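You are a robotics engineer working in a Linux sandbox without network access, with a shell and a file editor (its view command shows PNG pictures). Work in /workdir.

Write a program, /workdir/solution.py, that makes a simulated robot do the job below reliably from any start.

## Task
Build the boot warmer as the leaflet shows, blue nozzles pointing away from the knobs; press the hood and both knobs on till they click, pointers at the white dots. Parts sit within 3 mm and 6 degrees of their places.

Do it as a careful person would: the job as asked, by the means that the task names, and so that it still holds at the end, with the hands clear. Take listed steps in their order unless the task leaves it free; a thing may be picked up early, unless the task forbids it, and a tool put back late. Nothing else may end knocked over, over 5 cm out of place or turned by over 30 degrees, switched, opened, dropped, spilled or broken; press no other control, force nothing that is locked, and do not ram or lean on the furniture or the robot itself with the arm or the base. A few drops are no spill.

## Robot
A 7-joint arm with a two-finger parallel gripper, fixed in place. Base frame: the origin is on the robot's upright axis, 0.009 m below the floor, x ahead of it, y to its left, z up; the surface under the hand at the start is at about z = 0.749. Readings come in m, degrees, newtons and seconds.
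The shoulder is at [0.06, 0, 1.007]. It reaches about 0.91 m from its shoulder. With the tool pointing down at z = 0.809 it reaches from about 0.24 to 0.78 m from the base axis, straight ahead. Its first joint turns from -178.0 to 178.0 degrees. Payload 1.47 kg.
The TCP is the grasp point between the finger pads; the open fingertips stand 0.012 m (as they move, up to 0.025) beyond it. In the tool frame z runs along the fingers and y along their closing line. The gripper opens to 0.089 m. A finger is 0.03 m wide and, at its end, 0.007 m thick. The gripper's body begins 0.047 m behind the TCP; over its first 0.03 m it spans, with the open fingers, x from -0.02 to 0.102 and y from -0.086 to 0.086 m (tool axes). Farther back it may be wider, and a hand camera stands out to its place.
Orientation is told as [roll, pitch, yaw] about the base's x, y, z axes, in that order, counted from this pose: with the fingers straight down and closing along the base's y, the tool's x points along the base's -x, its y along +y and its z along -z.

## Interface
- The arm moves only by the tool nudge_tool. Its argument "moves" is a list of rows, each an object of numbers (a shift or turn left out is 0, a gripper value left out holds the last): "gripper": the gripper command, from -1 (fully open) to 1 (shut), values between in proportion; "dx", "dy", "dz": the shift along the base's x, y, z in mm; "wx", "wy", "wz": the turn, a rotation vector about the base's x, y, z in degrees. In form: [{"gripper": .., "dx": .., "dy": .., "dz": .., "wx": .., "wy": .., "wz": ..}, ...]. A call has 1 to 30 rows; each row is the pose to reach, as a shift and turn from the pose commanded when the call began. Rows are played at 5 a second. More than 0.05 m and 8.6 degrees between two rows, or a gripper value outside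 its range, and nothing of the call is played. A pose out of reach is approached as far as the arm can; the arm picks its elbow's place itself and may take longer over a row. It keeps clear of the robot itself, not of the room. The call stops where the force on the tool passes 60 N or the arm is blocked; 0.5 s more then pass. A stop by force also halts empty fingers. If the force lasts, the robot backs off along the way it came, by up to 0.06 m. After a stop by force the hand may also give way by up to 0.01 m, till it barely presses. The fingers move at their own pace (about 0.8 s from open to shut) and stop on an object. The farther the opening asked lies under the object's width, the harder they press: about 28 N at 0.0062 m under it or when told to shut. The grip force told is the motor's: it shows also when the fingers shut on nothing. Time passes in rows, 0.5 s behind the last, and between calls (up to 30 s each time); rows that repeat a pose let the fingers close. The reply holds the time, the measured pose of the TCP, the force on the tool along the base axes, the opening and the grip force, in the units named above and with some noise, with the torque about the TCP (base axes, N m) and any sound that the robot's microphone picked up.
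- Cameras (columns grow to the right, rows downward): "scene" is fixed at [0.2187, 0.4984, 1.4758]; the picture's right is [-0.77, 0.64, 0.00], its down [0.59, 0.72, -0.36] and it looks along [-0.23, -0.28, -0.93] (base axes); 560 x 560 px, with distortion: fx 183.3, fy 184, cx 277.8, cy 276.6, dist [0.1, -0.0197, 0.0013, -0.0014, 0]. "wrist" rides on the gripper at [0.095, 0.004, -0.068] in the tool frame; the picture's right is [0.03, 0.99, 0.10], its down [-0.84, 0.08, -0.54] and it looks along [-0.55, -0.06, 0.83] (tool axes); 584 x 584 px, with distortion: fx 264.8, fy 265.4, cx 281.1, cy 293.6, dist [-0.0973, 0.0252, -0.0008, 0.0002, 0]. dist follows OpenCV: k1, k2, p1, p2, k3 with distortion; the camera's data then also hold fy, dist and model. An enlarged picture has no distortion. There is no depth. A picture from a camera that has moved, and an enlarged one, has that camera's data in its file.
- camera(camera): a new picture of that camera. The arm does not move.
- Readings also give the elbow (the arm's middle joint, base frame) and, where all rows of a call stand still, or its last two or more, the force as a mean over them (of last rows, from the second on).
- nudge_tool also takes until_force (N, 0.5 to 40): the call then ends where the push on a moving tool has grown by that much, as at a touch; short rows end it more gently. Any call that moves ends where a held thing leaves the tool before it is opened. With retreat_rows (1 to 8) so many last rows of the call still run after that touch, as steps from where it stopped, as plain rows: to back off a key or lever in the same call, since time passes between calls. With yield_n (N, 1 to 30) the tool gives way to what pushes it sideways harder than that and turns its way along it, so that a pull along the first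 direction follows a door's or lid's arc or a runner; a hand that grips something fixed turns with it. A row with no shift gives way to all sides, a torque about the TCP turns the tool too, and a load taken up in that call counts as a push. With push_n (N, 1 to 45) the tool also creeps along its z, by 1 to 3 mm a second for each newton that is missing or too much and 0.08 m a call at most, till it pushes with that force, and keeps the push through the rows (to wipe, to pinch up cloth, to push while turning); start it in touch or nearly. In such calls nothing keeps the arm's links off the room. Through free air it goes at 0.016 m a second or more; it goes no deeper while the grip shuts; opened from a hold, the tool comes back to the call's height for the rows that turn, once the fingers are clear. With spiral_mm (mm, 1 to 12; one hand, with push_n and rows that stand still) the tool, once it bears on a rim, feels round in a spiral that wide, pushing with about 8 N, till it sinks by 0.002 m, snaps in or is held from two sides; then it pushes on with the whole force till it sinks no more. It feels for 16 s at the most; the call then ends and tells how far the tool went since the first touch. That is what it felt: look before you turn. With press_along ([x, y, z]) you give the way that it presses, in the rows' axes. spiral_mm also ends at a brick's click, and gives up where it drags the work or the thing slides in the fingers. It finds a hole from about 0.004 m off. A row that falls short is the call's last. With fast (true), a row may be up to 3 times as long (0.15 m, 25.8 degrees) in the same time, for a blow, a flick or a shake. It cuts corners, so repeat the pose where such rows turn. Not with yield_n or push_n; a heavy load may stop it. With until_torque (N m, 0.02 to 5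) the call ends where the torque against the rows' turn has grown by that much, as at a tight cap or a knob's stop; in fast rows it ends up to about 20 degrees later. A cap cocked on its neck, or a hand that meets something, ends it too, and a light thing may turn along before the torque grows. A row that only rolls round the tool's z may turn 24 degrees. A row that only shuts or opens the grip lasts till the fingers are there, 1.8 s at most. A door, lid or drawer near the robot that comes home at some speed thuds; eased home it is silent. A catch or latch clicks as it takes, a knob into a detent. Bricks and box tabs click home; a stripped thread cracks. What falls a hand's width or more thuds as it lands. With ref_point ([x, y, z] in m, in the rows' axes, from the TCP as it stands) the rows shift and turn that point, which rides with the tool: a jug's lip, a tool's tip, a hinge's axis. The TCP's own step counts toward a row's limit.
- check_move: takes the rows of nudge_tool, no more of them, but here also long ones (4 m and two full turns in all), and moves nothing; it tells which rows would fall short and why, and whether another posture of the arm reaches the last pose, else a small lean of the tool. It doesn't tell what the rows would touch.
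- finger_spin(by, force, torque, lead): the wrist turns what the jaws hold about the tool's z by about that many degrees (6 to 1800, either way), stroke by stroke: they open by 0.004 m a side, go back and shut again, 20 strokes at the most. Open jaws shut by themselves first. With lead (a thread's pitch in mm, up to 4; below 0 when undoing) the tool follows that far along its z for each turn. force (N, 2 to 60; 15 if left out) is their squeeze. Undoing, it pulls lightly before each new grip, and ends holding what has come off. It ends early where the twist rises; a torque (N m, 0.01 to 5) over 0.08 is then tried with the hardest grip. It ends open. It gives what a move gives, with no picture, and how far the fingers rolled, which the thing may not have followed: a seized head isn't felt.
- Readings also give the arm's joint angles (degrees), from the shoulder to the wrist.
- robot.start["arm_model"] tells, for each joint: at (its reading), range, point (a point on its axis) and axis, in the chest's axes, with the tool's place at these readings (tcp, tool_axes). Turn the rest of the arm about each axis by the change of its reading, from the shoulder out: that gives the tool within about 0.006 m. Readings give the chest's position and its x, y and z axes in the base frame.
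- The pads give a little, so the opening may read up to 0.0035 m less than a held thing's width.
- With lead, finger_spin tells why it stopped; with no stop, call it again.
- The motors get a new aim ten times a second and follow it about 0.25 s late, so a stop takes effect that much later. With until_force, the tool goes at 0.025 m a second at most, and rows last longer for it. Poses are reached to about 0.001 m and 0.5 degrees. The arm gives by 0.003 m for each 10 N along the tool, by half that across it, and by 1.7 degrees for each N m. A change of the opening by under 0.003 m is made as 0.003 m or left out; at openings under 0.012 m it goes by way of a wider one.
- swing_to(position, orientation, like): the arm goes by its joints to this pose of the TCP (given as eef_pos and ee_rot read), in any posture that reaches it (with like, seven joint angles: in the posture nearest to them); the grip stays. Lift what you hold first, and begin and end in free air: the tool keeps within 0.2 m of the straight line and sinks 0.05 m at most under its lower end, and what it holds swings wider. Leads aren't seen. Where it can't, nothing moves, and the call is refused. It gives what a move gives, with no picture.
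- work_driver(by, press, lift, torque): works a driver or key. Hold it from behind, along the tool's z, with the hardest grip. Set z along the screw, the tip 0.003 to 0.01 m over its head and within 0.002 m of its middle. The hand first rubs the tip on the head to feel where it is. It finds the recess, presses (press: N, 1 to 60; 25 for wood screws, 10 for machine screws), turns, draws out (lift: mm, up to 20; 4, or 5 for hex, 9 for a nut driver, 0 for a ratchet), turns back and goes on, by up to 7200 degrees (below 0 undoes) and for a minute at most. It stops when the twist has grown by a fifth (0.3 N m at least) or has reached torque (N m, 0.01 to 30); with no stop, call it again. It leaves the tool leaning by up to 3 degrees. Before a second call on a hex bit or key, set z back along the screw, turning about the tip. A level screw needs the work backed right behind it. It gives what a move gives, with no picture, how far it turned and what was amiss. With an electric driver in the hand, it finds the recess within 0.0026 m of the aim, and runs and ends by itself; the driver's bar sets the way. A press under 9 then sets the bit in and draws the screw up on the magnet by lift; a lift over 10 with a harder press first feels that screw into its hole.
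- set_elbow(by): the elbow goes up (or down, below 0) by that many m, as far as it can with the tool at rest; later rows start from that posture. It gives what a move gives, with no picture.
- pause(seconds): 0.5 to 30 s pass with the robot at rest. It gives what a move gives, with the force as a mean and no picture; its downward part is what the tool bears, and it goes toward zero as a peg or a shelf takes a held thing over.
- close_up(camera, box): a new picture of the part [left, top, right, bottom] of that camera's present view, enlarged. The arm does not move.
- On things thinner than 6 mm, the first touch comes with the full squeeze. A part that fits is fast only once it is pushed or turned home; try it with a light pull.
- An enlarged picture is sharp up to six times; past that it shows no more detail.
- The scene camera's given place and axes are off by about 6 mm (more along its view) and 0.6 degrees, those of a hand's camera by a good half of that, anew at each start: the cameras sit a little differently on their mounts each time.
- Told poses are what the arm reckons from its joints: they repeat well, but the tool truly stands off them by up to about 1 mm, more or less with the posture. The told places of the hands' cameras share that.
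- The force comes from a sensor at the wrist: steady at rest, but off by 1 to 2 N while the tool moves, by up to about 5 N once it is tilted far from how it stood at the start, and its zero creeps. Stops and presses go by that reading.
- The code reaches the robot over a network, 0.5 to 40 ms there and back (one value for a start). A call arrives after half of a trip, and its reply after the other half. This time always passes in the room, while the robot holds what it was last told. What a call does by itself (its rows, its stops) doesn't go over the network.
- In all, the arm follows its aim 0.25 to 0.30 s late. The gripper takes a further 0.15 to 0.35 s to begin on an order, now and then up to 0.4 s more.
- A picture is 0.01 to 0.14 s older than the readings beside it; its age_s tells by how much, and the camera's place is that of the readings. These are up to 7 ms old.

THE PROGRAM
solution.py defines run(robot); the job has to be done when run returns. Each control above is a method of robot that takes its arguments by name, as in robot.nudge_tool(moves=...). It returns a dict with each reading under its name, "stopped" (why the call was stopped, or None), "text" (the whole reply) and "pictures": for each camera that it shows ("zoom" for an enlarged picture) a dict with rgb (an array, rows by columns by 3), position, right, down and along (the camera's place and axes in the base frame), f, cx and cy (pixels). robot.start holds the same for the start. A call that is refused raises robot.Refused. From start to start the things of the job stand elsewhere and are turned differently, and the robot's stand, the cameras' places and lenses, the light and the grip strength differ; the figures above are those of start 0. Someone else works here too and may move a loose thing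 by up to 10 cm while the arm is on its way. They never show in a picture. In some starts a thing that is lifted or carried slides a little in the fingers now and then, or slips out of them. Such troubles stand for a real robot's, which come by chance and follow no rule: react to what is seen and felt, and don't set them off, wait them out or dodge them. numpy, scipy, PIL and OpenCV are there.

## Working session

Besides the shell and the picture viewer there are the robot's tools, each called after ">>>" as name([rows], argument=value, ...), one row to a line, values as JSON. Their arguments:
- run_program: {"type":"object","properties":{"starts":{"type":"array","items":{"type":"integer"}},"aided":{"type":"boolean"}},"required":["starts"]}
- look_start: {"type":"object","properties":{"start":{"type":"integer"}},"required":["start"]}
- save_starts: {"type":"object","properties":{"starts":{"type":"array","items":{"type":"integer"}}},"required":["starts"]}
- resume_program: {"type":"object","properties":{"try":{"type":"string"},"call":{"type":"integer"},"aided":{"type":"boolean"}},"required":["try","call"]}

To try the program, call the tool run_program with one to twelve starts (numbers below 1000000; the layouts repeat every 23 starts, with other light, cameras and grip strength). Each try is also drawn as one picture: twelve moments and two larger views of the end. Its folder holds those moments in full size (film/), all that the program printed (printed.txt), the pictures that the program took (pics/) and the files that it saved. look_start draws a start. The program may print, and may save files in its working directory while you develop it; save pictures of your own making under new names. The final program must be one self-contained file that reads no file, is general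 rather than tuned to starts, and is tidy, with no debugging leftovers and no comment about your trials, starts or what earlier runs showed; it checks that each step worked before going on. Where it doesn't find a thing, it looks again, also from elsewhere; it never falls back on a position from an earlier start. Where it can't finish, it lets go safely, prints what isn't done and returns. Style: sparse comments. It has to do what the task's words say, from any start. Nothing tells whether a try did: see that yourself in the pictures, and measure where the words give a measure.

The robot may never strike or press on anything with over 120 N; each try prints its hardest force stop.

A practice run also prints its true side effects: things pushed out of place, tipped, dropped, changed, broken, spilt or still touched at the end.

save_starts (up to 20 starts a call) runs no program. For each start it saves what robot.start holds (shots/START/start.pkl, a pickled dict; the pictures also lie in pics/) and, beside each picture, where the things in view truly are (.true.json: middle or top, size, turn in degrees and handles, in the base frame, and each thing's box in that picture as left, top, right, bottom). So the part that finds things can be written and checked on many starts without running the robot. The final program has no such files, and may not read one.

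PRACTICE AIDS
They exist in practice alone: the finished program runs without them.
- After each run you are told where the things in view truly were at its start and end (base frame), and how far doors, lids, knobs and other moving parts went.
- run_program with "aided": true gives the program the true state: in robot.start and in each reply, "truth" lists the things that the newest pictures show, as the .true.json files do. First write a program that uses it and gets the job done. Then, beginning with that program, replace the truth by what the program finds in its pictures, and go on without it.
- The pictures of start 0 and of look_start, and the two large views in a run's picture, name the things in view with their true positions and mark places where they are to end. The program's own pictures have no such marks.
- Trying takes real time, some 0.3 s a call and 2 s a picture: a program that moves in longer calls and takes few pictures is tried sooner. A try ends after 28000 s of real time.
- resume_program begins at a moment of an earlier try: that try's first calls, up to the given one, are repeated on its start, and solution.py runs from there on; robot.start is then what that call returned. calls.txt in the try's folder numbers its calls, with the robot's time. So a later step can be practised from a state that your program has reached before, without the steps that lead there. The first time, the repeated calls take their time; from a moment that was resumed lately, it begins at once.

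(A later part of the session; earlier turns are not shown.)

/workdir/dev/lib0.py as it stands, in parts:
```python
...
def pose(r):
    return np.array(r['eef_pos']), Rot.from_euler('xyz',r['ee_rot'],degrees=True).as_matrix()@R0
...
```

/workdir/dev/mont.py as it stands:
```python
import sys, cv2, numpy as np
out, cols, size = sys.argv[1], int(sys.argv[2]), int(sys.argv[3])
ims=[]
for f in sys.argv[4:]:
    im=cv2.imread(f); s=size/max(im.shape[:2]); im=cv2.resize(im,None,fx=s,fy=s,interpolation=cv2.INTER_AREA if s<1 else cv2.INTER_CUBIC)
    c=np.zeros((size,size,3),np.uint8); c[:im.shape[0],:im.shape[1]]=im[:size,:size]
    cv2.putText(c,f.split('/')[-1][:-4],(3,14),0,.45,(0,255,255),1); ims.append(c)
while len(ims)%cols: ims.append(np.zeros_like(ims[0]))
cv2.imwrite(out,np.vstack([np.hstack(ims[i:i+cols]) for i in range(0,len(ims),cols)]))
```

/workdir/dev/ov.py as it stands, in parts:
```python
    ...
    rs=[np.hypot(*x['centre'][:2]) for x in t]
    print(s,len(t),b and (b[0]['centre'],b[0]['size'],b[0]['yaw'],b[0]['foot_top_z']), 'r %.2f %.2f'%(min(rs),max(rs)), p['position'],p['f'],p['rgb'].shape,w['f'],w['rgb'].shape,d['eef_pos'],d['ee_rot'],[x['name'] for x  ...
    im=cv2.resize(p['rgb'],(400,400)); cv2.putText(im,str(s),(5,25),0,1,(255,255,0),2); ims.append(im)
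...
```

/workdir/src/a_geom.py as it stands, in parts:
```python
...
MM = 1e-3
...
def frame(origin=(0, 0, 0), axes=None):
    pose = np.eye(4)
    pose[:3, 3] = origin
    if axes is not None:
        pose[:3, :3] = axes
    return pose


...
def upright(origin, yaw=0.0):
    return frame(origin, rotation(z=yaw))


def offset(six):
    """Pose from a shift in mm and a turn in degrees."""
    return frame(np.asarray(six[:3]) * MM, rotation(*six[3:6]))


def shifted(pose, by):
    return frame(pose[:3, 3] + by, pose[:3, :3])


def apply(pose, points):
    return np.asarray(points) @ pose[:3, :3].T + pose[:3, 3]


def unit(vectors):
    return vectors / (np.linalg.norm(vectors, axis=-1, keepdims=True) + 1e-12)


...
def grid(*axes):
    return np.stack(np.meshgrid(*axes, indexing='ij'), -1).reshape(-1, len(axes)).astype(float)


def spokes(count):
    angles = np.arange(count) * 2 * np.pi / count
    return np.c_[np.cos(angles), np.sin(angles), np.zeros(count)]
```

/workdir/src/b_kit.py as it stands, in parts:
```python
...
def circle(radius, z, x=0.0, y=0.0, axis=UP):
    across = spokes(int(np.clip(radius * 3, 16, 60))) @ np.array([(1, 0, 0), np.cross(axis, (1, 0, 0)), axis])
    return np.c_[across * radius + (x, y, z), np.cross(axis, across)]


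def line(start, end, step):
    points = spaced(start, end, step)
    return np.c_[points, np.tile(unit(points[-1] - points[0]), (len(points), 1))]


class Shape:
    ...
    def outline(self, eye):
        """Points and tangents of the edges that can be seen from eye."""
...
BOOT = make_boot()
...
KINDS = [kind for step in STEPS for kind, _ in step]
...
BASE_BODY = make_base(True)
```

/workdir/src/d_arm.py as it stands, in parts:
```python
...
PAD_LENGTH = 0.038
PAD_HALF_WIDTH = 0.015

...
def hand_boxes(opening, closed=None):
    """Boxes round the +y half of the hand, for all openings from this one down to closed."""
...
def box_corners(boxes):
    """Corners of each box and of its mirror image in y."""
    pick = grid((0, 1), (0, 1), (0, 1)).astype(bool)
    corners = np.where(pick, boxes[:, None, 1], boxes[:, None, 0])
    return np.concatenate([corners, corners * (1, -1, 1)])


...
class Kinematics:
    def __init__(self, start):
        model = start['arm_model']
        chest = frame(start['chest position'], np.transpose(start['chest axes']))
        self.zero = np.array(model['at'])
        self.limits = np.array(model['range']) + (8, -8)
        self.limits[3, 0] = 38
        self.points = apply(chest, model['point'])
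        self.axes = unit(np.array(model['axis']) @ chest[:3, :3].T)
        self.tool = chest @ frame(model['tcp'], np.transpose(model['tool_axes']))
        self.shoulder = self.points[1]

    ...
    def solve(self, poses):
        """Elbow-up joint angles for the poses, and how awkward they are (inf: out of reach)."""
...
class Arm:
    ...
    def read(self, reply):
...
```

>>> run_program(starts=[46,47,48,49,50,51,52,53,54,55,56,57], aided=true)

```text
start 46: the program ran to its end; ended at 13 s after 16 calls; force stops 0; side effects: none; picture: runs/008_start46/film.png
truly, at the start (base frame, m): blower base middle [0.301, 0.466, 0.786], turned -38.0 degrees; air pipe middle [-0.046, 0.474, 0.796], turned 134.0 degrees; air pipe middle [0.006, 0.636, 0.796], turned -84.0 degrees; air pipe middle [0.017, 0.501, 0.796], turned -49.0 degrees; air pipe middle [0.532, 0.376, 0.796], turned -24.0 degrees; air pipe middle [0.439, 0.584, 0.796], turned -30.0 degrees; air pipe middle [0.44, 0.207, 0.796], turned 118.0 degrees; glove nozzle middle [-0.026, 0.729, 0.79], turned 0.0 degrees; boot nozzle middle [0.551, 0.454, 0.786], turned 34.0 degrees; glove nozzle middle [0.159, 0.63, 0.79], turned -46.0 degrees; boot nozzle middle [0.549, 0.203, 0.786], turned -116.0 degrees; air filter middle [0.203, 0.363, 0.767], turned -1.0 degrees; scent cartridge middle [0.196, 0.296, 0.768], turned 86.0 degrees; filter hood middle [0.334, 0.251, 0.77], turned -168.0 degrees; timer knob middle [0.452, 0.133, 0.758], turned 141.0 degrees; heat knob middle [0.295, 0.204, 0.758], turned 57.0 degrees
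truly, at the end (base frame, m): blower base middle [0.301, 0.466, 0.786], turned -38.0 degrees; air pipe middle [-0.046, 0.474, 0.796], turned 134.0 degrees; air pipe middle [0.006, 0.636, 0.796], turned -84.0 degrees; air pipe middle [0.017, 0.501, 0.796], turned -49.0 degrees; air pipe middle [0.532, 0.376, 0.796], turned -24.0 degrees; air pipe middle [0.439, 0.584, 0.796], turned -30.0 degrees; air pipe middle [0.44, 0.207, 0.796], turned 118.0 degrees; glove nozzle middle [-0.026, 0.729, 0.79], turned 0.0 degrees; boot nozzle middle [0.551, 0.454, 0.786], turned 34.0 degrees; glove nozzle middle [0.159, 0.63, 0.79], turned -46.0 degrees; boot nozzle middle [0.549, 0.203, 0.786], turned -116.0 degrees; air filter middle [0.203, 0.363, 0.767], turned -1.0 degrees; scent cartridge middle [0.196, 0.296, 0.768], turned 86.0 degrees; filter hood middle [0.334, 0.251, 0.77], turned -168.0 degrees; timer knob middle [0.452, 0.133, 0.758], turned 141.0 degrees; heat knob middle [0.295, 0.204, 0.758], turned 57.0 degrees

start 47: the program ran to its end; ended at 16 s after 16 calls; force stops 0; side effects: none; picture: runs/008_start47/film.png
truly, at the start (base frame, m): blower base middle [0.469, 0.354, 0.781], turned -60.0 degrees; air pipe middle [0.291, 0.306, 0.791], turned 123.0 degrees; air pipe middle [0.426, 0.616, 0.791], turned 128.0 degrees; air pipe middle [0.807, 0.072, 0.791], turned -166.0 degrees; air pipe middle [0.583, 0.021, 0.791], turned -137.0 degrees; air pipe middle [0.269, 0.489, 0.791], turned -114.0 degrees; air pipe middle [0.669, 0.144, 0.791], turned 89.0 degrees; glove nozzle middle [0.686, 0.034, 0.784], turned 61.0 degrees; boot nozzle middle [0.269, 0.599, 0.78], turned 79.0 degrees; glove nozzle middle [0.245, 0.387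, 0.784], turned 36.0 degrees; boot nozzle middle [0.782, 0.0, 0.78], turned 138.0 degrees; air filter middle [0.348, 0.124, 0.76], turned -162.0 degrees; scent cartridge middle [0.144, 0.408, 0.761], turned -7.0 degrees; filter hood middle [0.316, 0.239, 0.763], turned -67.0 degrees; timer knob middle [0.599, 0.155, 0.75], turned 104.0 degrees; heat knob middle [0.505, -0.074, 0.75], turned -158.0 degrees
truly, at the end (base frame, m): blower base middle [0.469, 0.354, 0.781], turned -60.0 degrees; air pipe middle [0.291, 0.306, 0.791], turned 123.0 degrees; air pipe middle [0.426, 0.616, 0.791], turned 128.0 degrees; air pipe middle [0.807, 0.072, 0.791], turned -166.0 degrees; air pipe middle [0.583, 0.021, 0.791], turned -137.0 degrees; air pipe middle [0.269, 0.489, 0.791], turned -114.0 degrees; air pipe middle [0.669, 0.144, 0.791], turned 89.0 degrees; glove nozzle middle [0.686, 0.034, 0.784], turned 61.0 degrees; boot nozzle middle [0.269, 0.599, 0.78], turned 79.0 degrees; glove nozzle middle [0.245, 0.387, 0.784], turned 36.0 degrees; boot nozzle middle [0.782, 0.0, 0.78], turned 138.0 degrees; air filter middle [0.348, 0.124, 0.76], turned -162.0 degrees; scent cartridge middle [0.144, 0.408, 0.761], turned -7.0 degrees; filter hood middle [0.316, 0.239, 0.763], turned -67.0 degrees; timer knob middle [0.599, 0.155, 0.75], turned 104.0 degrees; heat knob middle [0.505, -0.074, 0.75], turned -158.0 degrees

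start 48: the program ran to its end; ended at 15 s after 17 calls; force stops 0; side effects: none; picture: runs/008_start48/film.png
truly, at the start (base frame, m): blower base middle [0.531, 0.152, 0.773], turned -87.0 degrees; air pipe middle [0.553, 0.398, 0.782], turned 42.0 degrees; air pipe middle [0.645, -0.202, 0.782], turned 120.0 degrees; air pipe middle [0.739, -0.079, 0.782], turned -154.0 degrees; air pipe middle [0.674, 0.383, 0.782], turned -14.0 degrees; air pipe middle [0.575, -0.242, 0.782], turned -134.0 degrees; air pipe middle [0.402, 0.44, 0.782], turned 13.0 degrees; glove nozzle middle [0.375, 0.353, 0.777], turned -31.0 degrees; boot nozzle middle [0.531, 0.564, 0.773], turned -135.0 degrees; glove nozzle middle [0.583, -0.091, 0.777], turned -27.0 degrees; boot nozzle middle [0.432, -0.098, 0.773], turned 56.0 degrees; air filter middle [0.406, 0.547, 0.755], turned -90.0 degrees; scent cartridge middle [0.319, 0.168, 0.756], turned 99.0 degrees; filter hood middle [0.35, 0.285, 0.758], turned -2.0 degrees; timer knob middle [0.423, -0.174, 0.746], turned 176.0 degrees; heat knob middle [0.353, 0.001, 0.746], turned 46.0 degrees
truly, at the end (base frame, m): blower base middle [0.531, 0.152, 0.773], turned -87.0 degrees; air pipe middle [0.553, 0.398, 0.782], turned 42.0 degrees; air pipe middle [0.645, -0.202, 0.782], turned 120.0 degrees; air pipe middle [0.739, -0.079, 0.782], turned -154.0 degrees; air pipe middle [0.674, 0.383, 0.782], turned -14.0 degrees; air pipe middle [0.575, -0.242, 0.782], turned -134.0 degrees; air pipe middle [0.402, 0.44, 0.782], turned 13.0 degrees; glove nozzle middle [0.375, 0.353, 0.777], turned -31.0 degrees; boot nozzle middle [0.531, 0.564, 0.773], turned -135.0 degrees; glove nozzle middle [0.583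, -0.091, 0.777], turned -27.0 degrees; boot nozzle middle [0.432, -0.098, 0.773], turned 56.0 degrees; air filter middle [0.406, 0.547, 0.755], turned -90.0 degrees; scent cartridge middle [0.319, 0.168, 0.756], turned 99.0 degrees; filter hood middle [0.35, 0.285, 0.758], turned -2.0 degrees; timer knob middle [0.423, -0.174, 0.746], turned 176.0 degrees; heat knob middle [0.353, 0.001, 0.746], turned 46.0 degrees

start 49: the program ran to its end; ended at 13 s after 16 calls; force stops 0; side effects: none; picture: runs/008_start49/film.png
truly, at the start (base frame, m): blower base middle [0.329, 0.524, 0.784], turned -40.0 degrees; air pipe middle [0.61, 0.32, 0.794], turned -79.0 degrees; air pipe middle [0.597, 0.464, 0.794], turned 170.0 degrees; air pipe middle [0.021, 0.611, 0.794], turned -2.0 degrees; air pipe middle [0.422, 0.678, 0.794], turned -93.0 degrees; air pipe middle [0.162, 0.682, 0.794], turned -112.0 degrees; air pipe middle [0.602, 0.241, 0.794], turned -81.0 degrees; glove nozzle middle [-0.031, 0.711, 0.787], turned -168.0 degrees; boot nozzle middle [0.089, 0.816, 0.783], turned 143.0 degrees; glove nozzle middle [0.485, 0.252, 0.787], turned 166.0 degrees; boot nozzle middle [0.017, 0.496, 0.783], turned 145.0 degrees; air filter middle [0.144, 0.451, 0.764], turned 36.0 degrees; scent cartridge middle [0.215, 0.396, 0.765], turned -113.0 degrees; filter hood middle [0.263, 0.332, 0.767], turned -31.0 degrees; timer knob middle [0.498, 0.394, 0.754], turned 179.0 degrees; heat knob middle [0.348, 0.333, 0.754], turned -82.0 degrees
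truly, at the end (base frame, m): blower base middle [0.329, 0.524, 0.784], turned -40.0 degrees; air pipe middle [0.61, 0.32, 0.794], turned -79.0 degrees; air pipe middle [0.597, 0.464, 0.794], turned 170.0 degrees; air pipe middle [0.021, 0.611, 0.794], turned -2.0 degrees; air pipe middle [0.422, 0.678, 0.794], turned -93.0 degrees; air pipe middle [0.162, 0.682, 0.794], turned -112.0 degrees; air pipe middle [0.602, 0.241, 0.794], turned -81.0 degrees; glove nozzle middle [-0.031, 0.711, 0.787], turned -168.0 degrees; boot nozzle middle [0.089, 0.816, 0.783], turned 143.0 degrees; glove nozzle middle [0.485, 0.252, 0.787], turned 166.0 degrees; boot nozzle middle [0.017, 0.496, 0.783], turned 145.0 degrees; air filter middle [0.144, 0.451, 0.764], turned 36.0 degrees; scent cartridge middle [0.215, 0.396, 0.765], turned -113.0 degrees; filter hood middle [0.263, 0.332, 0.767], turned -31.0 degrees; timer knob middle [0.498, 0.394, 0.754], turned 179.0 degrees; heat knob middle [0.348, 0.333, 0.754], turned -82.0 degrees
off 3.9

start 50: the program ran to its end; ended at 15 s after 16 calls; force stops 0; side effects: none; picture: runs/008_start50/film.png
truly, at the start (base frame, m): blower base middle [0.573, 0.367, 0.781], turned -68.0 degrees; air pipe middle [0.432, 0.256, 0.79], turned 146.0 degrees; air pipe middle [0.454, 0.545, 0.79], turned 143.0 degrees; air pipe middle [0.362, 0.421, 0.79], turned 51.0 degrees; air pipe middle [0.676, -0.068, 0.79], turned 93.0 degrees; air pipe middle [0.902, 0.023, 0.79], turned -16.0 degrees; air pipe middle [0.69, 0.132, 0.79], turned -61.0 degrees; glove nozzle middle [0.212, 0.63, 0.784], turned 32.0 degrees; boot nozzle middle [0.264, 0.509, 0.781], turned -28.0 degrees; glove nozzle middle [0.457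, 0.108, 0.784], turned 148.0 degrees; boot nozzle middle [0.795, 0.272, 0.781], turned 69.0 degrees; air filter middle [0.297, 0.401, 0.762], turned -15.0 degrees; scent cartridge middle [0.557, 0.104, 0.763], turned -23.0 degrees; filter hood middle [0.396, 0.338, 0.765], turned -62.0 degrees; timer knob middle [0.603, 0.047, 0.754], turned 25.0 degrees; heat knob middle [0.514, 0.158, 0.754], turned 27.0 degrees
truly, at the end (base frame, m): blower base middle [0.573, 0.367, 0.781], turned -68.0 degrees; air pipe middle [0.432, 0.256, 0.79], turned 146.0 degrees; air pipe middle [0.454, 0.545, 0.79], turned 143.0 degrees; air pipe middle [0.362, 0.421, 0.79], turned 51.0 degrees; air pipe middle [0.676, -0.068, 0.79], turned 93.0 degrees; air pipe middle [0.902, 0.023, 0.79], turned -16.0 degrees; air pipe middle [0.69, 0.132, 0.79], turned -61.0 degrees; glove nozzle middle [0.212, 0.63, 0.784], turned 32.0 degrees; boot nozzle middle [0.264, 0.509, 0.781], turned -28.0 degrees; glove nozzle middle [0.457, 0.108, 0.784], turned 148.0 degrees; boot nozzle middle [0.795, 0.272, 0.781], turned 69.0 degrees; air filter middle [0.297, 0.401, 0.762], turned -15.0 degrees; scent cartridge middle [0.557, 0.104, 0.763], turned -23.0 degrees; filter hood middle [0.396, 0.338, 0.765], turned -62.0 degrees; timer knob middle [0.603, 0.047, 0.754], turned 25.0 degrees; heat knob middle [0.514, 0.158, 0.754], turned 27.0 degrees
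off 3.5

start 51: the program ran to its end; ended at 17 s after 16 calls; force stops 0; side effects: none; picture: runs/008_start51/film.png
truly, at the start (base frame, m): blower base middle [0.561, 0.13, 0.787], turned -81.0 degrees; air pipe middle [0.311, 0.245, 0.797], turned -21.0 degrees; air pipe middle [0.552, 0.426, 0.797], turned -141.0 degrees; air pipe middle [0.302, 0.348, 0.797], turned -116.0 degrees; air pipe middle [0.749, -0.119, 0.797], turned 170.0 degrees; air pipe middle [0.693, 0.127, 0.797], turned 71.0 degrees; air pipe middle [0.517, -0.173, 0.797], turned -26.0 degrees; glove nozzle middle [0.412, -0.227, 0.791], turned 169.0 degrees; boot nozzle middle [0.56, 0.519, 0.787], turned 146.0 degrees; glove nozzle middle [0.425, 0.574, 0.791], turned 171.0 degrees; boot nozzle middle [0.685, 0.211, 0.787], turned 63.0 degrees; air filter middle [0.424, 0.32, 0.768], turned 92.0 degrees; scent cartridge middle [0.362, 0.208, 0.769], turned 78.0 degrees; filter hood middle [0.722, 0.528, 0.771], turned -177.0 degrees; timer knob middle [0.396, -0.03, 0.759], turned -141.0 degrees; heat knob middle [0.368, -0.131, 0.759], turned 78.0 degrees
truly, at the end (base frame, m): blower base middle [0.561, 0.13, 0.787], turned -81.0 degrees; air pipe middle [0.311, 0.245, 0.797], turned -21.0 degrees; air pipe middle [0.552, 0.426, 0.797], turned -141.0 degrees; air pipe middle [0.302, 0.348, 0.797], turned -116.0 degrees; air pipe middle [0.749, -0.119, 0.797], turned 170.0 degrees; air pipe middle [0.693, 0.127, 0.797], turned 71.0 degrees; air pipe middle [0.517, -0.173, 0.797], turned -26.0 degrees; glove nozzle middle [0.412, -0.227, 0.791], turned 169.0 degrees; boot nozzle middle [0.56, 0.519, 0.787], turned 146.0 degrees; glove nozzle middle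 [0.425, 0.574, 0.791], turned 171.0 degrees; boot nozzle middle [0.685, 0.211, 0.787], turned 63.0 degrees; air filter middle [0.424, 0.32, 0.768], turned 92.0 degrees; scent cartridge middle [0.362, 0.208, 0.769], turned 78.0 degrees; filter hood middle [0.722, 0.528, 0.771], turned -177.0 degrees; timer knob middle [0.396, -0.03, 0.759], turned -141.0 degrees; heat knob middle [0.368, -0.131, 0.759], turned 78.0 degrees

start 52: the program ran to its end; ended at 15 s after 16 calls; force stops 0; side effects: none; picture: runs/008_start52/film.png
truly, at the start (base frame, m): blower base middle [0.548, 0.409, 0.78], turned 129.0 degrees; air pipe middle [0.358, 0.518, 0.789], turned 179.0 degrees; air pipe middle [0.547, 0.147, 0.789], turned 144.0 degrees; air pipe middle [0.472, 0.085, 0.789], turned -165.0 degrees; air pipe middle [0.104, 0.508, 0.789], turned -60.0 degrees; air pipe middle [0.678, 0.036, 0.789], turned 141.0 degrees; air pipe middle [0.473, 0.243, 0.789], turned -12.0 degrees; glove nozzle middle [0.24, 0.739, 0.783], turned 81.0 degrees; boot nozzle middle [0.676, 0.151, 0.779], turned 87.0 degrees; glove nozzle middle [0.411, 0.364, 0.783], turned -105.0 degrees; boot nozzle middle [0.255, 0.624, 0.779], turned 79.0 degrees; air filter middle [0.324, 0.409, 0.761], turned -66.0 degrees; scent cartridge middle [0.31, 0.306, 0.762], turned -123.0 degrees; filter hood middle [0.173, 0.45, 0.764], turned 103.0 degrees; timer knob middle [0.348, 0.209, 0.753], turned -79.0 degrees; heat knob middle [0.441, 0.278, 0.753], turned 121.0 degrees
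truly, at the end (base frame, m): blower base middle [0.548, 0.409, 0.78], turned 129.0 degrees; air pipe middle [0.358, 0.518, 0.789], turned 179.0 degrees; air pipe middle [0.547, 0.147, 0.789], turned 144.0 degrees; air pipe middle [0.472, 0.085, 0.789], turned -165.0 degrees; air pipe middle [0.104, 0.508, 0.789], turned -60.0 degrees; air pipe middle [0.678, 0.036, 0.789], turned 141.0 degrees; air pipe middle [0.473, 0.243, 0.789], turned -12.0 degrees; glove nozzle middle [0.24, 0.739, 0.783], turned 81.0 degrees; boot nozzle middle [0.676, 0.151, 0.779], turned 87.0 degrees; glove nozzle middle [0.411, 0.364, 0.783], turned -105.0 degrees; boot nozzle middle [0.255, 0.624, 0.779], turned 79.0 degrees; air filter middle [0.324, 0.409, 0.761], turned -66.0 degrees; scent cartridge middle [0.31, 0.306, 0.762], turned -123.0 degrees; filter hood middle [0.173, 0.45, 0.764], turned 103.0 degrees; timer knob middle [0.348, 0.209, 0.753], turned -79.0 degrees; heat knob middle [0.441, 0.278, 0.753], turned 121.0 degrees

start 53: the program ran to its end; ended at 15 s after 16 calls; force stops 0; side effects: none; picture: runs/008_start53/film.png
truly, at the start (base frame, m): blower base middle [0.249, 0.479, 0.786], turned 79.0 degrees; air pipe middle [0.057, 0.597, 0.796], turned 161.0 degrees; air pipe middle [-0.078, 0.559, 0.796], turned 61.0 degrees; air pipe middle [0.075, 0.723, 0.796], turned 82.0 degrees; air pipe middle [0.433, 0.256, 0.796], turned 121.0 degrees; air pipe middle [0.539, 0.143, 0.796], turned -111.0 degrees; air pipe middle [0.001, 0.692, 0.796], turned 89.0 degrees; glove nozzle middle [-0.027, 0.429, 0.79], turned -4.0 degrees; boot nozzle middle [0.661, 0.331, 0.786], turned 4.0 degrees; glove nozzle middle [0.598, 0.11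, 0.79], turned 137.0 degrees; boot nozzle middle [0.631, 0.189, 0.786], turned -174.0 degrees; air filter middle [0.589, 0.296, 0.766], turned -77.0 degrees; scent cartridge middle [0.193, 0.272, 0.767], turned 90.0 degrees; filter hood middle [0.1, 0.536, 0.769], turned 146.0 degrees; timer knob middle [0.299, 0.253, 0.756], turned -40.0 degrees; heat knob middle [0.521, 0.343, 0.756], turned 146.0 degrees
truly, at the end (base frame, m): blower base middle [0.249, 0.479, 0.786], turned 79.0 degrees; air pipe middle [0.057, 0.597, 0.796], turned 161.0 degrees; air pipe middle [-0.078, 0.559, 0.796], turned 61.0 degrees; air pipe middle [0.075, 0.723, 0.796], turned 82.0 degrees; air pipe middle [0.433, 0.256, 0.796], turned 121.0 degrees; air pipe middle [0.539, 0.143, 0.796], turned -111.0 degrees; air pipe middle [0.001, 0.692, 0.796], turned 89.0 degrees; glove nozzle middle [-0.027, 0.429, 0.79], turned -4.0 degrees; boot nozzle middle [0.661, 0.331, 0.786], turned 4.0 degrees; glove nozzle middle [0.598, 0.11, 0.79], turned 137.0 degrees; boot nozzle middle [0.631, 0.189, 0.786], turned -174.0 degrees; air filter middle [0.589, 0.296, 0.766], turned -77.0 degrees; scent cartridge middle [0.193, 0.272, 0.767], turned 90.0 degrees; filter hood middle [0.1, 0.536, 0.769], turned 146.0 degrees; timer knob middle [0.299, 0.253, 0.756], turned -40.0 degrees; heat knob middle [0.521, 0.343, 0.756], turned 146.0 degrees
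off 3.0

start 54: the program ran to its end; ended at 15 s after 16 calls; force stops 0; side effects: none; picture: runs/008_start54/film.png
truly, at the start (base frame, m): blower base middle [0.369, 0.428, 0.773], turned -45.0 degrees; air pipe middle [0.345, 0.22, 0.782], turned -43.0 degrees; air pipe middle [0.252, 0.59, 0.782], turned 131.0 degrees; air pipe middle [0.201, 0.771, 0.782], turned -38.0 degrees; air pipe middle [0.621, 0.326, 0.782], turned -167.0 degrees; air pipe middle [0.404, 0.16, 0.782], turned -16.0 degrees; air pipe middle [0.723, 0.414, 0.782], turned -15.0 degrees; glove nozzle middle [0.621, 0.431, 0.776], turned -168.0 degrees; boot nozzle middle [0.075, 0.666, 0.773], turned -116.0 degrees; glove nozzle middle [0.105, 0.369, 0.776], turned -49.0 degrees; boot nozzle middle [0.04, 0.563, 0.773], turned 68.0 degrees; air filter middle [0.213, 0.366, 0.754], turned 148.0 degrees; scent cartridge middle [0.142, 0.432, 0.755], turned 7.0 degrees; filter hood middle [0.488, 0.133, 0.757], turned -46.0 degrees; timer knob middle [0.49, 0.25, 0.745], turned 107.0 degrees; heat knob middle [0.248, 0.32, 0.745], turned 102.0 degrees
truly, at the end (base frame, m): blower base middle [0.369, 0.428, 0.773], turned -45.0 degrees; air pipe middle [0.345, 0.22, 0.782], turned -43.0 degrees; air pipe middle [0.252, 0.59, 0.782], turned 131.0 degrees; air pipe middle [0.201, 0.771, 0.782], turned -38.0 degrees; air pipe middle [0.621, 0.326, 0.782], turned -167.0 degrees; air pipe middle [0.404, 0.16, 0.782], turned -16.0 degrees; air pipe middle [0.723, 0.414, 0.782], turned -15.0 degrees; glove nozzle middle [0.621, 0.431, 0.776], turned -168.0 degrees; boot nozzle middle [0.075, 0.666, 0.773], turned -116.0 degrees; glove nozzle middle [0.105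, 0.369, 0.776], turned -49.0 degrees; boot nozzle middle [0.04, 0.563, 0.773], turned 68.0 degrees; air filter middle [0.213, 0.366, 0.754], turned 148.0 degrees; scent cartridge middle [0.142, 0.432, 0.755], turned 7.0 degrees; filter hood middle [0.488, 0.133, 0.757], turned -46.0 degrees; timer knob middle [0.49, 0.25, 0.745], turned 107.0 degrees; heat knob middle [0.248, 0.32, 0.745], turned 102.0 degrees
off 3.7

start 55: the program ran to its end; ended at 17 s after 17 calls; force stops 0; side effects: none; picture: runs/008_start55/film.png
truly, at the start (base frame, m): blower base middle [0.394, 0.513, 0.778], turned -35.0 degrees; air pipe middle [0.226, 0.767, 0.788], turned -125.0 degrees; air pipe middle [0.181, 0.645, 0.788], turned 33.0 degrees; air pipe middle [0.087, 0.589, 0.788], turned -167.0 degrees; air pipe middle [0.546, 0.226, 0.788], turned 55.0 degrees; air pipe middle [0.583, 0.565, 0.788], turned 55.0 degrees; air pipe middle [0.19, 0.444, 0.788], turned 80.0 degrees; glove nozzle middle [0.627, 0.378, 0.782], turned 130.0 degrees; boot nozzle middle [0.163, 0.8, 0.778], turned -90.0 degrees; glove nozzle middle [0.683, 0.273, 0.782], turned -12.0 degrees; boot nozzle middle [0.661, 0.483, 0.778], turned -153.0 degrees; air filter middle [0.326, 0.302, 0.758], turned -143.0 degrees; scent cartridge middle [0.411, 0.267, 0.759], turned -145.0 degrees; filter hood middle [0.304, 0.384, 0.761], turned -158.0 degrees; timer knob middle [0.469, 0.31, 0.749], turned 106.0 degrees; heat knob middle [0.593, 0.457, 0.749], turned 123.0 degrees
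truly, at the end (base frame, m): blower base middle [0.394, 0.513, 0.778], turned -35.0 degrees; air pipe middle [0.226, 0.767, 0.788], turned -125.0 degrees; air pipe middle [0.181, 0.645, 0.788], turned 33.0 degrees; air pipe middle [0.087, 0.589, 0.788], turned -167.0 degrees; air pipe middle [0.546, 0.226, 0.788], turned 55.0 degrees; air pipe middle [0.583, 0.565, 0.788], turned 55.0 degrees; air pipe middle [0.19, 0.444, 0.788], turned 80.0 degrees; glove nozzle middle [0.627, 0.378, 0.782], turned 130.0 degrees; boot nozzle middle [0.163, 0.8, 0.778], turned -90.0 degrees; glove nozzle middle [0.683, 0.273, 0.782], turned -12.0 degrees; boot nozzle middle [0.661, 0.483, 0.778], turned -153.0 degrees; air filter middle [0.326, 0.302, 0.758], turned -143.0 degrees; scent cartridge middle [0.411, 0.267, 0.759], turned -145.0 degrees; filter hood middle [0.304, 0.384, 0.761], turned -158.0 degrees; timer knob middle [0.469, 0.31, 0.749], turned 106.0 degrees; heat knob middle [0.593, 0.457, 0.749], turned 123.0 degrees
off 31.1

start 56: the program ran to its end; ended at 14 s after 16 calls; force stops 0; side effects: none; picture: runs/008_start56/film.png
truly, at the start (base frame, m): blower base middle [0.443, 0.392, 0.77], turned -58.0 degrees; air pipe middle [0.103, 0.398, 0.779], turned -89.0 degrees; air pipe middle [0.644, 0.226, 0.779], turned -97.0 degrees; air pipe middle [0.069, 0.45, 0.779], turned -147.0 degrees; air pipe middle [0.175, 0.623, 0.779], turned -92.0 degrees; air pipe middle [0.484, 0.207, 0.779], turned -155.0 degrees; air pipe middle [0.533, 0.034, 0.779], turned -114.0 degrees; glove nozzle middle [0.316, 0.723, 0.773], turned 82.0 degrees; boot nozzle middle [0.209, 0.536, 0.77], turned -155.0 degrees; glove nozzle middle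 [0.377, 0.05, 0.773], turned -152.0 degrees; boot nozzle middle [0.777, 0.121, 0.77], turned 40.0 degrees; air filter middle [0.228, 0.452, 0.752], turned 97.0 degrees; scent cartridge middle [0.334, 0.265, 0.753], turned 150.0 degrees; filter hood middle [0.231, 0.663, 0.755], turned -179.0 degrees; timer knob middle [0.375, 0.206, 0.744], turned 106.0 degrees; heat knob middle [0.2, 0.333, 0.744], turned -40.0 degrees
truly, at the end (base frame, m): blower base middle [0.443, 0.392, 0.77], turned -58.0 degrees; air pipe middle [0.103, 0.398, 0.779], turned -89.0 degrees; air pipe middle [0.644, 0.226, 0.779], turned -97.0 degrees; air pipe middle [0.069, 0.45, 0.779], turned -147.0 degrees; air pipe middle [0.175, 0.623, 0.779], turned -92.0 degrees; air pipe middle [0.484, 0.207, 0.779], turned -155.0 degrees; air pipe middle [0.533, 0.034, 0.779], turned -114.0 degrees; glove nozzle middle [0.316, 0.723, 0.773], turned 82.0 degrees; boot nozzle middle [0.209, 0.536, 0.77], turned -155.0 degrees; glove nozzle middle [0.377, 0.05, 0.773], turned -152.0 degrees; boot nozzle middle [0.777, 0.121, 0.77], turned 40.0 degrees; air filter middle [0.228, 0.452, 0.752], turned 97.0 degrees; scent cartridge middle [0.334, 0.265, 0.753], turned 150.0 degrees; filter hood middle [0.231, 0.663, 0.755], turned -179.0 degrees; timer knob middle [0.375, 0.206, 0.744], turned 106.0 degrees; heat knob middle [0.2, 0.333, 0.744], turned -40.0 degrees

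start 57: the program ran to its end; ended at 15 s after 16 calls; force stops 0; side effects: none; picture: runs/008_start57/film.png
truly, at the start (base frame, m): blower base middle [0.358, 0.45, 0.771], turned -28.0 degrees; air pipe middle [0.191, 0.684, 0.781], turned -142.0 degrees; air pipe middle [0.088, 0.649, 0.781], turned 167.0 degrees; air pipe middle [0.43, 0.572, 0.781], turned -80.0 degrees; air pipe middle [0.212, 0.272, 0.781], turned -172.0 degrees; air pipe middle [0.617, 0.418, 0.781], turned -78.0 degrees; air pipe middle [0.654, 0.261, 0.781], turned -143.0 degrees; glove nozzle middle [0.572, 0.177, 0.774], turned 95.0 degrees; boot nozzle middle [0.517, 0.293, 0.771], turned -132.0 degrees; glove nozzle middle [0.123, 0.587, 0.774], turned 61.0 degrees; boot nozzle middle [0.02, 0.447, 0.771], turned 115.0 degrees; air filter middle [0.594, 0.27, 0.751], turned 127.0 degrees; scent cartridge middle [0.087, 0.492, 0.752], turned 119.0 degrees; filter hood middle [0.131, 0.363, 0.754], turned 114.0 degrees; timer knob middle [0.337, 0.203, 0.742], turned -83.0 degrees; heat knob middle [0.323, 0.286, 0.742], turned 57.0 degrees
truly, at the end (base frame, m): blower base middle [0.358, 0.45, 0.771], turned -28.0 degrees; air pipe middle [0.191, 0.684, 0.781], turned -142.0 degrees; air pipe middle [0.088, 0.649, 0.781], turned 167.0 degrees; air pipe middle [0.43, 0.572, 0.781], turned -80.0 degrees; air pipe middle [0.212, 0.272, 0.781], turned -172.0 degrees; air pipe middle [0.617, 0.418, 0.781], turned -78.0 degrees; air pipe middle [0.654, 0.261, 0.781], turned -143.0 degrees; glove nozzle middle [0.572, 0.177, 0.774], turned 95.0 degrees; boot nozzle middle [0.517, 0.293, 0.771], turned -132.0 degrees; glove nozzle middle [0.123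, 0.587, 0.774], turned 61.0 degrees; boot nozzle middle [0.02, 0.447, 0.771], turned 115.0 degrees; air filter middle [0.594, 0.27, 0.751], turned 127.0 degrees; scent cartridge middle [0.087, 0.492, 0.752], turned 119.0 degrees; filter hood middle [0.131, 0.363, 0.754], turned 114.0 degrees; timer knob middle [0.337, 0.203, 0.742], turned -83.0 degrees; heat knob middle [0.323, 0.286, 0.742], turned 57.0 degrees
```

```bash
cd /workdir
python3 - <<'E'
import pickle
for s in range(46,58):
    T,st,m,log=pickle.load(open(f'/workdir/runs/008_start{s}/data.pkl','rb'))
    L=[x for l in log for x in l[4] if not any(k in x['name'] for k in ('pipe','nozzle','knob','filter','cartr','blower'))]
    print(s,round(T[0]['size'][0]/.3,3),{x['name'] for x in L},L[:1])
E
python3 dev/mont.py v/a.png 7 280 $(for s in 46 47 50 56; do ls runs/008_start$s/pics/*.png | tail -n 7; done)
```

```text
46 1.01 set() []
47 1.073 set() []
48 0.973 set() []
49 1.05 set() []
50 0.983 set() []
51 1.023 set() []
52 0.957 set() []
53 1.077 set() []
54 0.977 set() []
55 1.053 set() []
56 0.947 set() []
57 1.047 set() []
```

View /workdir/v/a.png

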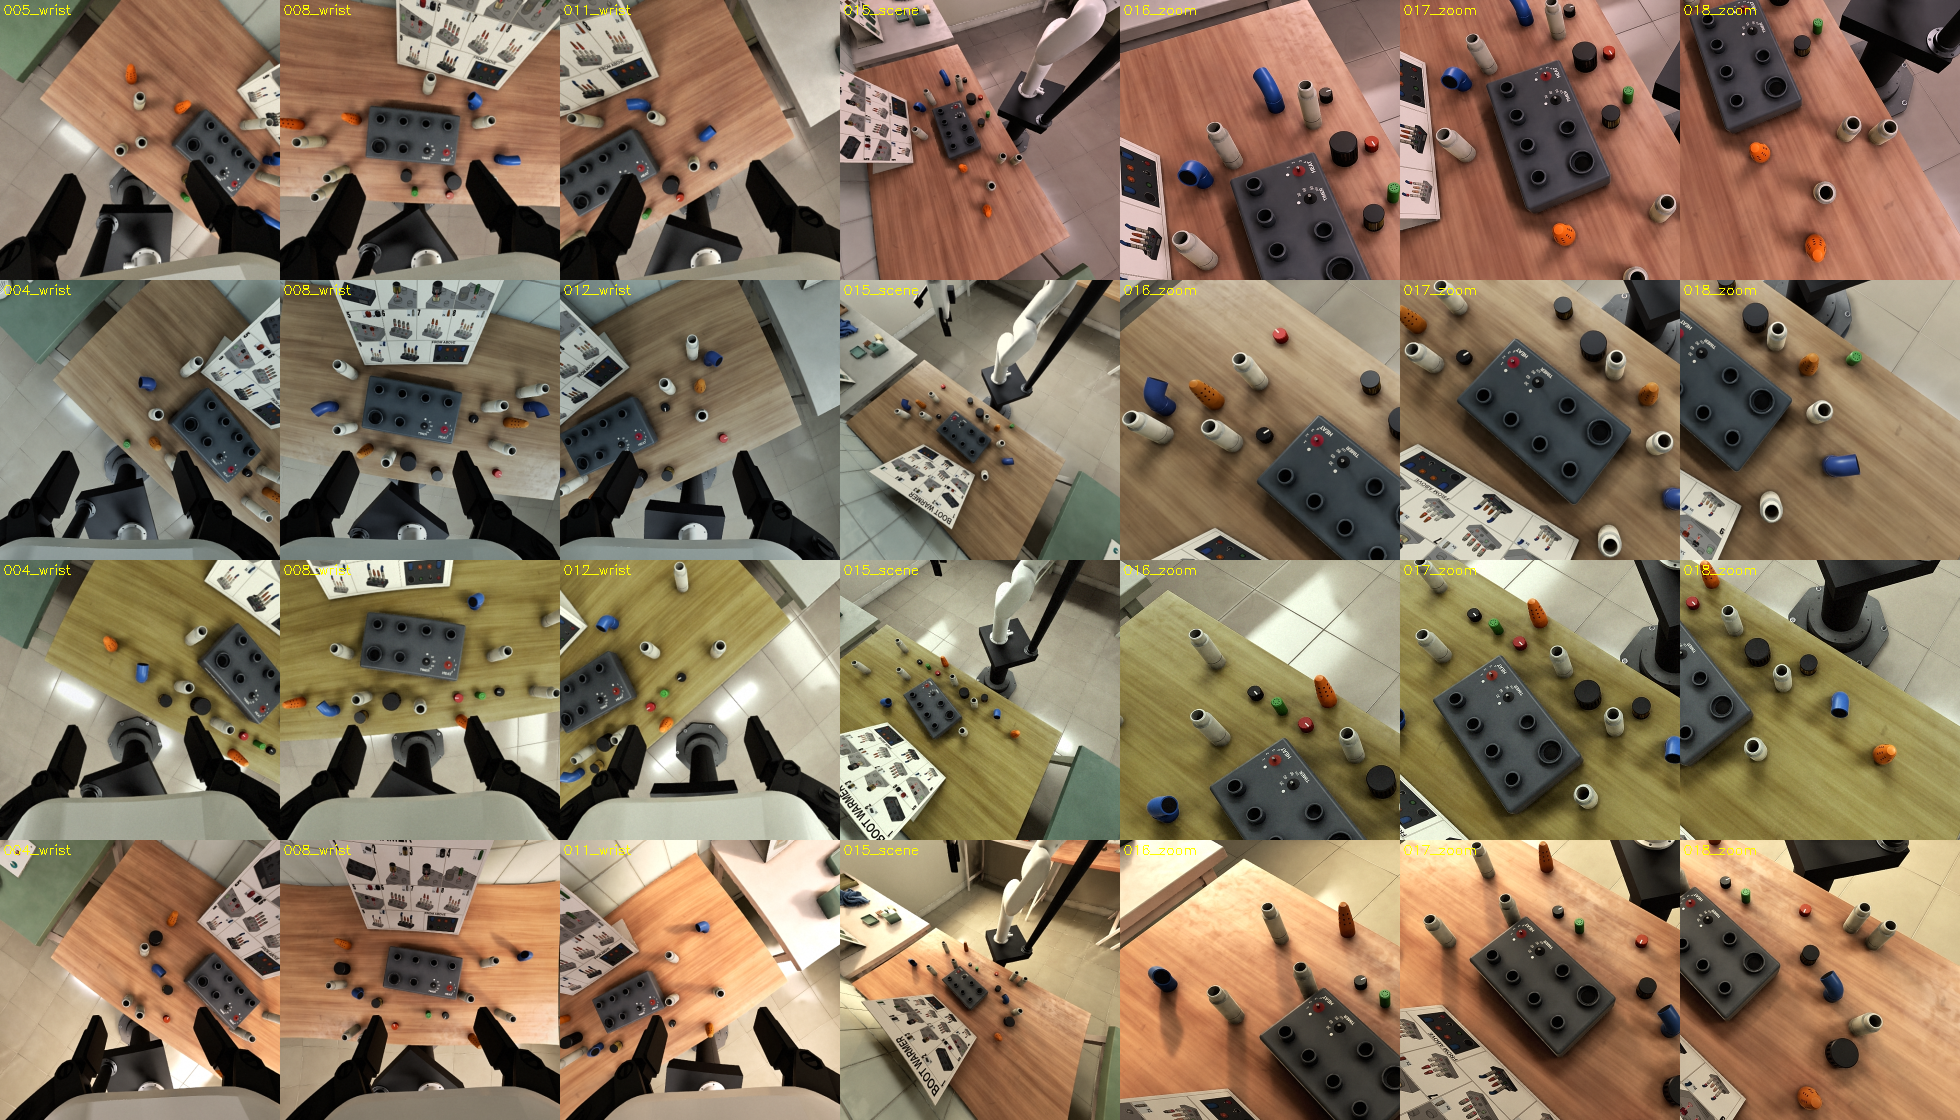

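```bash
cd /workdir; cat > src/c_vision.py <<'E'
# ---------------------------------------------------------------- seeing

def camera_pose(picture):
    axes = np.c_[picture['right'], picture['down'], picture['along']]
    return frame(picture['position'], Rotation.from_matrix(axes).as_matrix())


def sized(pose, scale):
    """Maps a shape's millimetres into the world."""
    return pose @ np.diag([scale * MM] * 3 + [1])


class Lens:
    def __init__(self, picture):
        self.focal = np.array([picture['f'], picture.get('fy', picture['f'])])
        self.centre = np.array([picture['cx'], picture['cy']])
        self.dist = picture.get('dist')
        self.size = np.array(picture['rgb'].shape[1::-1])

    def project(self, local):
        flat = np.clip(local[..., :2] / np.maximum(local[..., 2:], 1e-3), -8, 8)
        if self.dist is not None:
            k1, k2, p1, p2, k3 = self.dist
            r2 = np.minimum((flat ** 2).sum(-1, keepdims=True), 3.5)
            flat = flat * (1 + r2 * (k1 + r2 * (k2 + r2 * k3)) + 2 * (flat @ (p2, p1))[..., None]) + r2 * (p2, p1)
        return flat * self.focal + self.centre


class View:
    """A picture, with the camera's place corrected by its mounting error."""

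    def __init__(self, picture, error):
        self.lens = Lens(picture)
        self.told = camera_pose(picture)
        self.correct(error)
        self.tone = np.log(cv2.GaussianBlur(picture['rgb'].astype(np.float32), (0, 0), 0.7) + 14)
        self.clear = np.zeros(self.tone.shape[:2], np.uint8)
        self.clear[3:-3, 3:-3] = 1
        self.cache = {}

    def correct(self, error):
        self.pose = self.told @ error
        self.inverse = np.linalg.inv(self.pose)
        self.eye = self.pose[:3, 3]

    def project(self, points):
        return self.lens.project(apply(self.inverse, points))

    def pixel(self, point):
        """The size of a pixel at that point."""
        return max(apply(self.inverse, point)[2], 0.02) / self.lens.focal[0]

    def at(self, image, pixels):
        index = np.clip(pixels + 0.5, 0, self.lens.size - 1).astype(int)
        return image[index[..., 1], index[..., 0]]

    def sees(self, points):
        return self.at(self.clear, self.project(points)) > 0

    def cover(self, points):
        """Marks what lies behind the hull of these points as hidden."""
        local = apply(self.inverse, points)
        if (local[:, 2] > 0.005).all():
            cv2.fillConvexPoly(self.clear, cv2.convexHull(self.lens.project(local).astype(np.int32)), 0)

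    def grain(self, blur):
        """Direction of the edges, as vectors of the doubled angle that saturate with contrast."""
        blur = round(max(blur, 0.5) * 2) / 2
        if blur not in self.cache:
            tone = cv2.GaussianBlur(self.tone, (0, 0), 0.3 + blur / 4)
            gx, gy = (cv2.Sobel(tone, -1, *d, scale=1 / 8) for d in ((1, 0), (0, 1)))
            tensor = np.dstack([(gx * gx - gy * gy).sum(2), 2 * (gx * gy).sum(2), (gx * gx + gy * gy).sum(2)])
            tensor = cv2.GaussianBlur(tensor / np.sqrt(tensor[..., 2:] + 1e-3), (0, 0), blur)
            self.cache[blur] = tensor[..., :2] / (tensor[..., 2:] + 0.1 / (1 + blur))
        return self.cache[blur]

    def trace(self, shape, model):
        """A shape's visible edge points, with their pixels and normals in this picture."""
        points, tangents = shape.outline(apply(np.linalg.inv(model), self.eye))
        pixels = self.project(apply(model, points))
        along = self.project(apply(model, points + 0.1 * tangents)) - pixels
        return points, pixels, unit(along)[:, ::-1] * (1, -1)

    def edges_near(self, pixels, normals, reach):
        """For each pixel, how far along its normal the best edge lies, and how clear it is."""
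        steps = np.arange(-np.ceil(reach) - 1, np.ceil(reach) + 1.1, 0.5)
        probe = (pixels[:, None] + steps[:, None] * normals[:, None]).astype(np.float32)
        aside = (normals[:, None, ::-1] * (1, -1)).astype(np.float32)
        left, right = (cv2.remap(self.tone, probe + d, None, cv2.INTER_CUBIC, borderMode=cv2.BORDER_REPLICATE)
                       for d in (aside, -aside))
        across = np.linalg.norm((left + right)[:, 2:] - (left + right)[:, :-2], axis=2) / 2
        lengthwise = np.linalg.norm(left - right, axis=2)[:, 2:-2] / 2
        low, mid, high = across[:, :-2], across[:, 1:-1], across[:, 2:]
        clarity = mid ** 2 / (mid ** 2 + 0.04 ** 2) * ((mid >= low) & (mid > high) & (lengthwise < 0.6 * mid))
        where = steps[2:-2] + 0.25 * (high - low) / np.maximum(2 * mid - low - high, 1e-6)
        best = (clarity * mid ** 0.3 * np.exp(-(steps[2:-2] / reach) ** 2)).argmax(1)
        rows = np.arange(len(pixels))
        return np.clip(where[rows, best], -2 * reach, 2 * reach), clarity[rows, best] * self.at(self.clear, pixels)


def scan(view, shape, model, shifts, slack):
    """How well the outline matches at each shift of the model, give or take slack."""
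    scores = np.zeros(len(shifts))
    tile = 0.1 * np.linalg.norm(model[:3, 3] + shifts.mean(0) - view.eye)
    _, tiles = np.unique(np.round(shifts / tile) @ (1, 1e3, 1e6), return_inverse=True)
    field = view.grain(0.7 * slack / view.pixel(model[:3, 3] + shifts.mean(0))) * view.clear[..., None]
    for t in range(tiles.max() + 1):
        group = np.flatnonzero(tiles == t)
        points, _, normals = view.trace(shape, shifted(model, shifts[group].mean(0)))
        some = slice(None, None, len(points) // 70 + 1)
        nx, ny = normals[some].T
        found = view.at(field, view.project(apply(model, points[some]) + shifts[group, None]))
        scores[group] = (found[..., 0] @ (nx * nx - ny * ny) + found[..., 1] @ (2 * nx * ny)) / max(len(nx), 1)
    return scores


def align(shape, views, models, spread, reach):
    """Fits parameters x, expected to be 0 +- spread, so that the shape at models(x) lies on each view's edges."""
    spread = np.array(spread, float)
    x = np.zeros(len(spread))
    for reach in [reach] + [max(reach * 0.6 ** i, 1.5) for i in range(int(np.log(max(reach, 2)) * 2) + 1)]:
        matches = []
        for view, model in zip(views, models(x)):
            points, pixels, normals = view.trace(shape, model)
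            where, clarity = view.edges_near(pixels, normals, reach)
            matches.append((view, points, pixels + where[:, None] * normals, normals, clarity))
        clarity = np.concatenate([match[4] for match in matches])

        def misses(x):
            return np.concatenate([((view.project(apply(model, points)) - edge) * normals).sum(1)
                                   for (view, points, edge, normals, _), model in zip(matches, models(x))])

        miss = misses(x)
        slope = np.array([misses(x + step) - miss for step in np.eye(len(x)) * 1e-3]).T * 1e3
        step = np.zeros(len(x))
        for soft in (1, 0.6, 0.4, 0.33):
            weight = clarity / (1 + ((miss + slope @ step) / (soft * reach)) ** 2) / (4 + reach)
            step = -np.linalg.solve(slope.T @ (slope * weight[:, None]) + np.diag(spread ** -2),
                                    slope.T @ (weight * miss) + x / spread ** 2)
        x += step
    return x


def support(view, shape, model, slack=0.3 * MM):
    """The share of the unhidden outline that lies on edges, and the share that is unhidden."""
    _, pixels, normals = view.trace(shape, model)
    reach = max(1.0, slack / view.pixel(model[:3, 3]))
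    where, clarity = view.edges_near(pixels, normals, reach)
    seen = view.at(view.clear, pixels)
    return (clarity * (abs(where) < reach)).sum() / max(seen.sum(), 1), seen.mean()


E
sed -i 's/^PAD_HALF_WIDTH = 0.015/PAD_HALF_WIDTH = 0.015/' src/d_arm.py
cat > dev/off.py <<'E'
import sys,pickle,glob,time,json
for f in sorted(glob.glob('/workdir/src/[a-z]_*.py')): exec(compile(open(f).read(),f,'exec'))
np.set_printoptions(precision=2,suppress=True,linewidth=170)
KN={k.name:k for k in KINDS}
def tpose(x,s):
    P=upright(np.r_[x['centre'][:2],x['foot_top_z'][0]],x['yaw'])
    return P@frame((0,-.0114*s,0)) if x['name']=='boot nozzle' else P
def load(n):
    T,st,mount,log=pickle.load(open(glob.glob(f'/workdir/runs/*_start{n}/data.pkl')[0],'rb'))
    V=[]
    for tag,p,q,op,_ in log:
        p=dict(p,rgb=cv2.imdecode(p['rgb'],1)); v=View(p,np.eye(4)); v.tag=tag; v.rgb=p['rgb']
        if tag=='wide':
            for c in box_corners(hand_boxes(op)[:6]): v.cover(apply(v.pose@np.linalg.inv(mount),c))
        V.append(v)
    return T,T[0]['size'][0]/.3,V,st
def draw(v,items,z=1):
    im=cv2.resize(np.clip(np.exp(v.tone)-14,0,255).astype(np.uint8),None,fx=z,fy=z); im[cv2.resize(v.clear,None,fx=z,fy=z)==0]//=2
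    for sh,m in items:
        for u in v.trace(sh,m)[1]: cv2.circle(im,tuple(np.round((u+.5)*z-.5).astype(int)),0 if z==1 else 1,(0,255,255),-1)
    return im[...,::-1]
def truecal(v,T,s):
    # per-view camera correction from the truth
    for reach in (10,6,4,2,2):
        M=[]
        for x in T:
            sh=KN[x['name']].shape if x['name'] in KN else BASE_BODY; m=sized(tpose(x,s),s); p,u,n=v.trace(sh,m); w,c=v.edges_near(u,n,reach); M.append((apply(m,p),u+w[:,None]*n,n,c))
        P,U,N,C=(np.concatenate(a) for a in zip(*M))
        f=lambda x:((v.lens.project(apply(np.linalg.inv(v.pose@offset(x)),P))-U)*N).sum(1)
        r=f(np.zeros(6)); J=np.array([f(e)-r for e in np.eye(6)*1e-3]).T*1e3; x=np.zeros(6)
        for i in range(5): w=C/(1+((r+J@x)/reach*2)**2); x=-np.linalg.solve(J.T@(J*w[:,None])+np.eye(6),J.T@(w*r))
        v.correct(np.linalg.inv(v.told)@v.pose@offset(x))
E
cat > dev/col.py <<'E'
exec(open('/workdir/dev/off.py').read())
im=np.full((700,1400,3),255,np.uint8)
COL={'air pipe':(160,160,160),'glove nozzle':(0,140,255),'boot nozzle':(255,0,0),'air filter':(0,200,200),'scent cartridge':(0,180,0),'filter hood':(0,0,0),'timer knob':(120,0,120),'heat knob':(0,0,255),'table':(30,70,130),'base':(255,200,0)}
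def put(n,t,ref):
    a,b,l=t[0]-t[1],t[2]-t[1],t.mean()-ref.mean()
    cv2.circle(im,(int(250+a*280),int(250-b*250)),2,COL[n],-1); cv2.circle(im,(int(1000+(a-b)*130),int(150-l*220)),2,COL[n],-1)
for n in range(46,58):
    T,s,V,st=load(n)
    for v in V:
        if v.tag=='scene': continue
        truecal(v,T,s); B=sized(tpose(T[0],s),s)
        P=apply(B,np.r_[spokes(40)*(220,150,0),spokes(40)*(300,170,0)]); t=v.at(v.tone,v.project(P))[v.sees(P)]; ref=np.median(t,0); put('table',ref,ref); put('table',t[np.argsort(t[:,0]-t[:,2])[len(t)*8//10]],ref)
        P=apply(B,grid(np.arange(-140,140,20),[0],[56])); 
        if v.sees(P).any(): put('base',np.median(v.at(v.tone,v.project(P))[v.sees(P)],0),ref)
        for x in T[1:]:
            k=KN[x['name']]; m=sized(tpose(x,s),s); p=k.skin*(.7,.7,1) if k is not BOOT else k.shape.centres; P=apply(m,p)
            if v.sees(P).all(): put(k.name,np.median(v.at(v.tone,v.project(P)),0),ref)
for g in np.arange(-2,3,.5):
    cv2.line(im,(int(250+g*280),0),(int(250+g*280),700),(200,200,200) if g else 0) if g<1.6 else 0; cv2.line(im,(0,int(250-g*250)),(700,int(250-g*250)),(200,200,200) if g else 0)
    cv2.line(im,(int(1000+g*130),0),(int(1000+g*130),700),(200,200,200) if g else 0); cv2.line(im,(720,int(150-g*220)),(1400,int(150-g*220)),(200,200,200) if g else 0)
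cv2.imwrite('/workdir/v/a.png',im)
E
time python3 dev/col.py
```

```text
real	0m10.417s
user	0m10.429s
sys	0m0.104s
```

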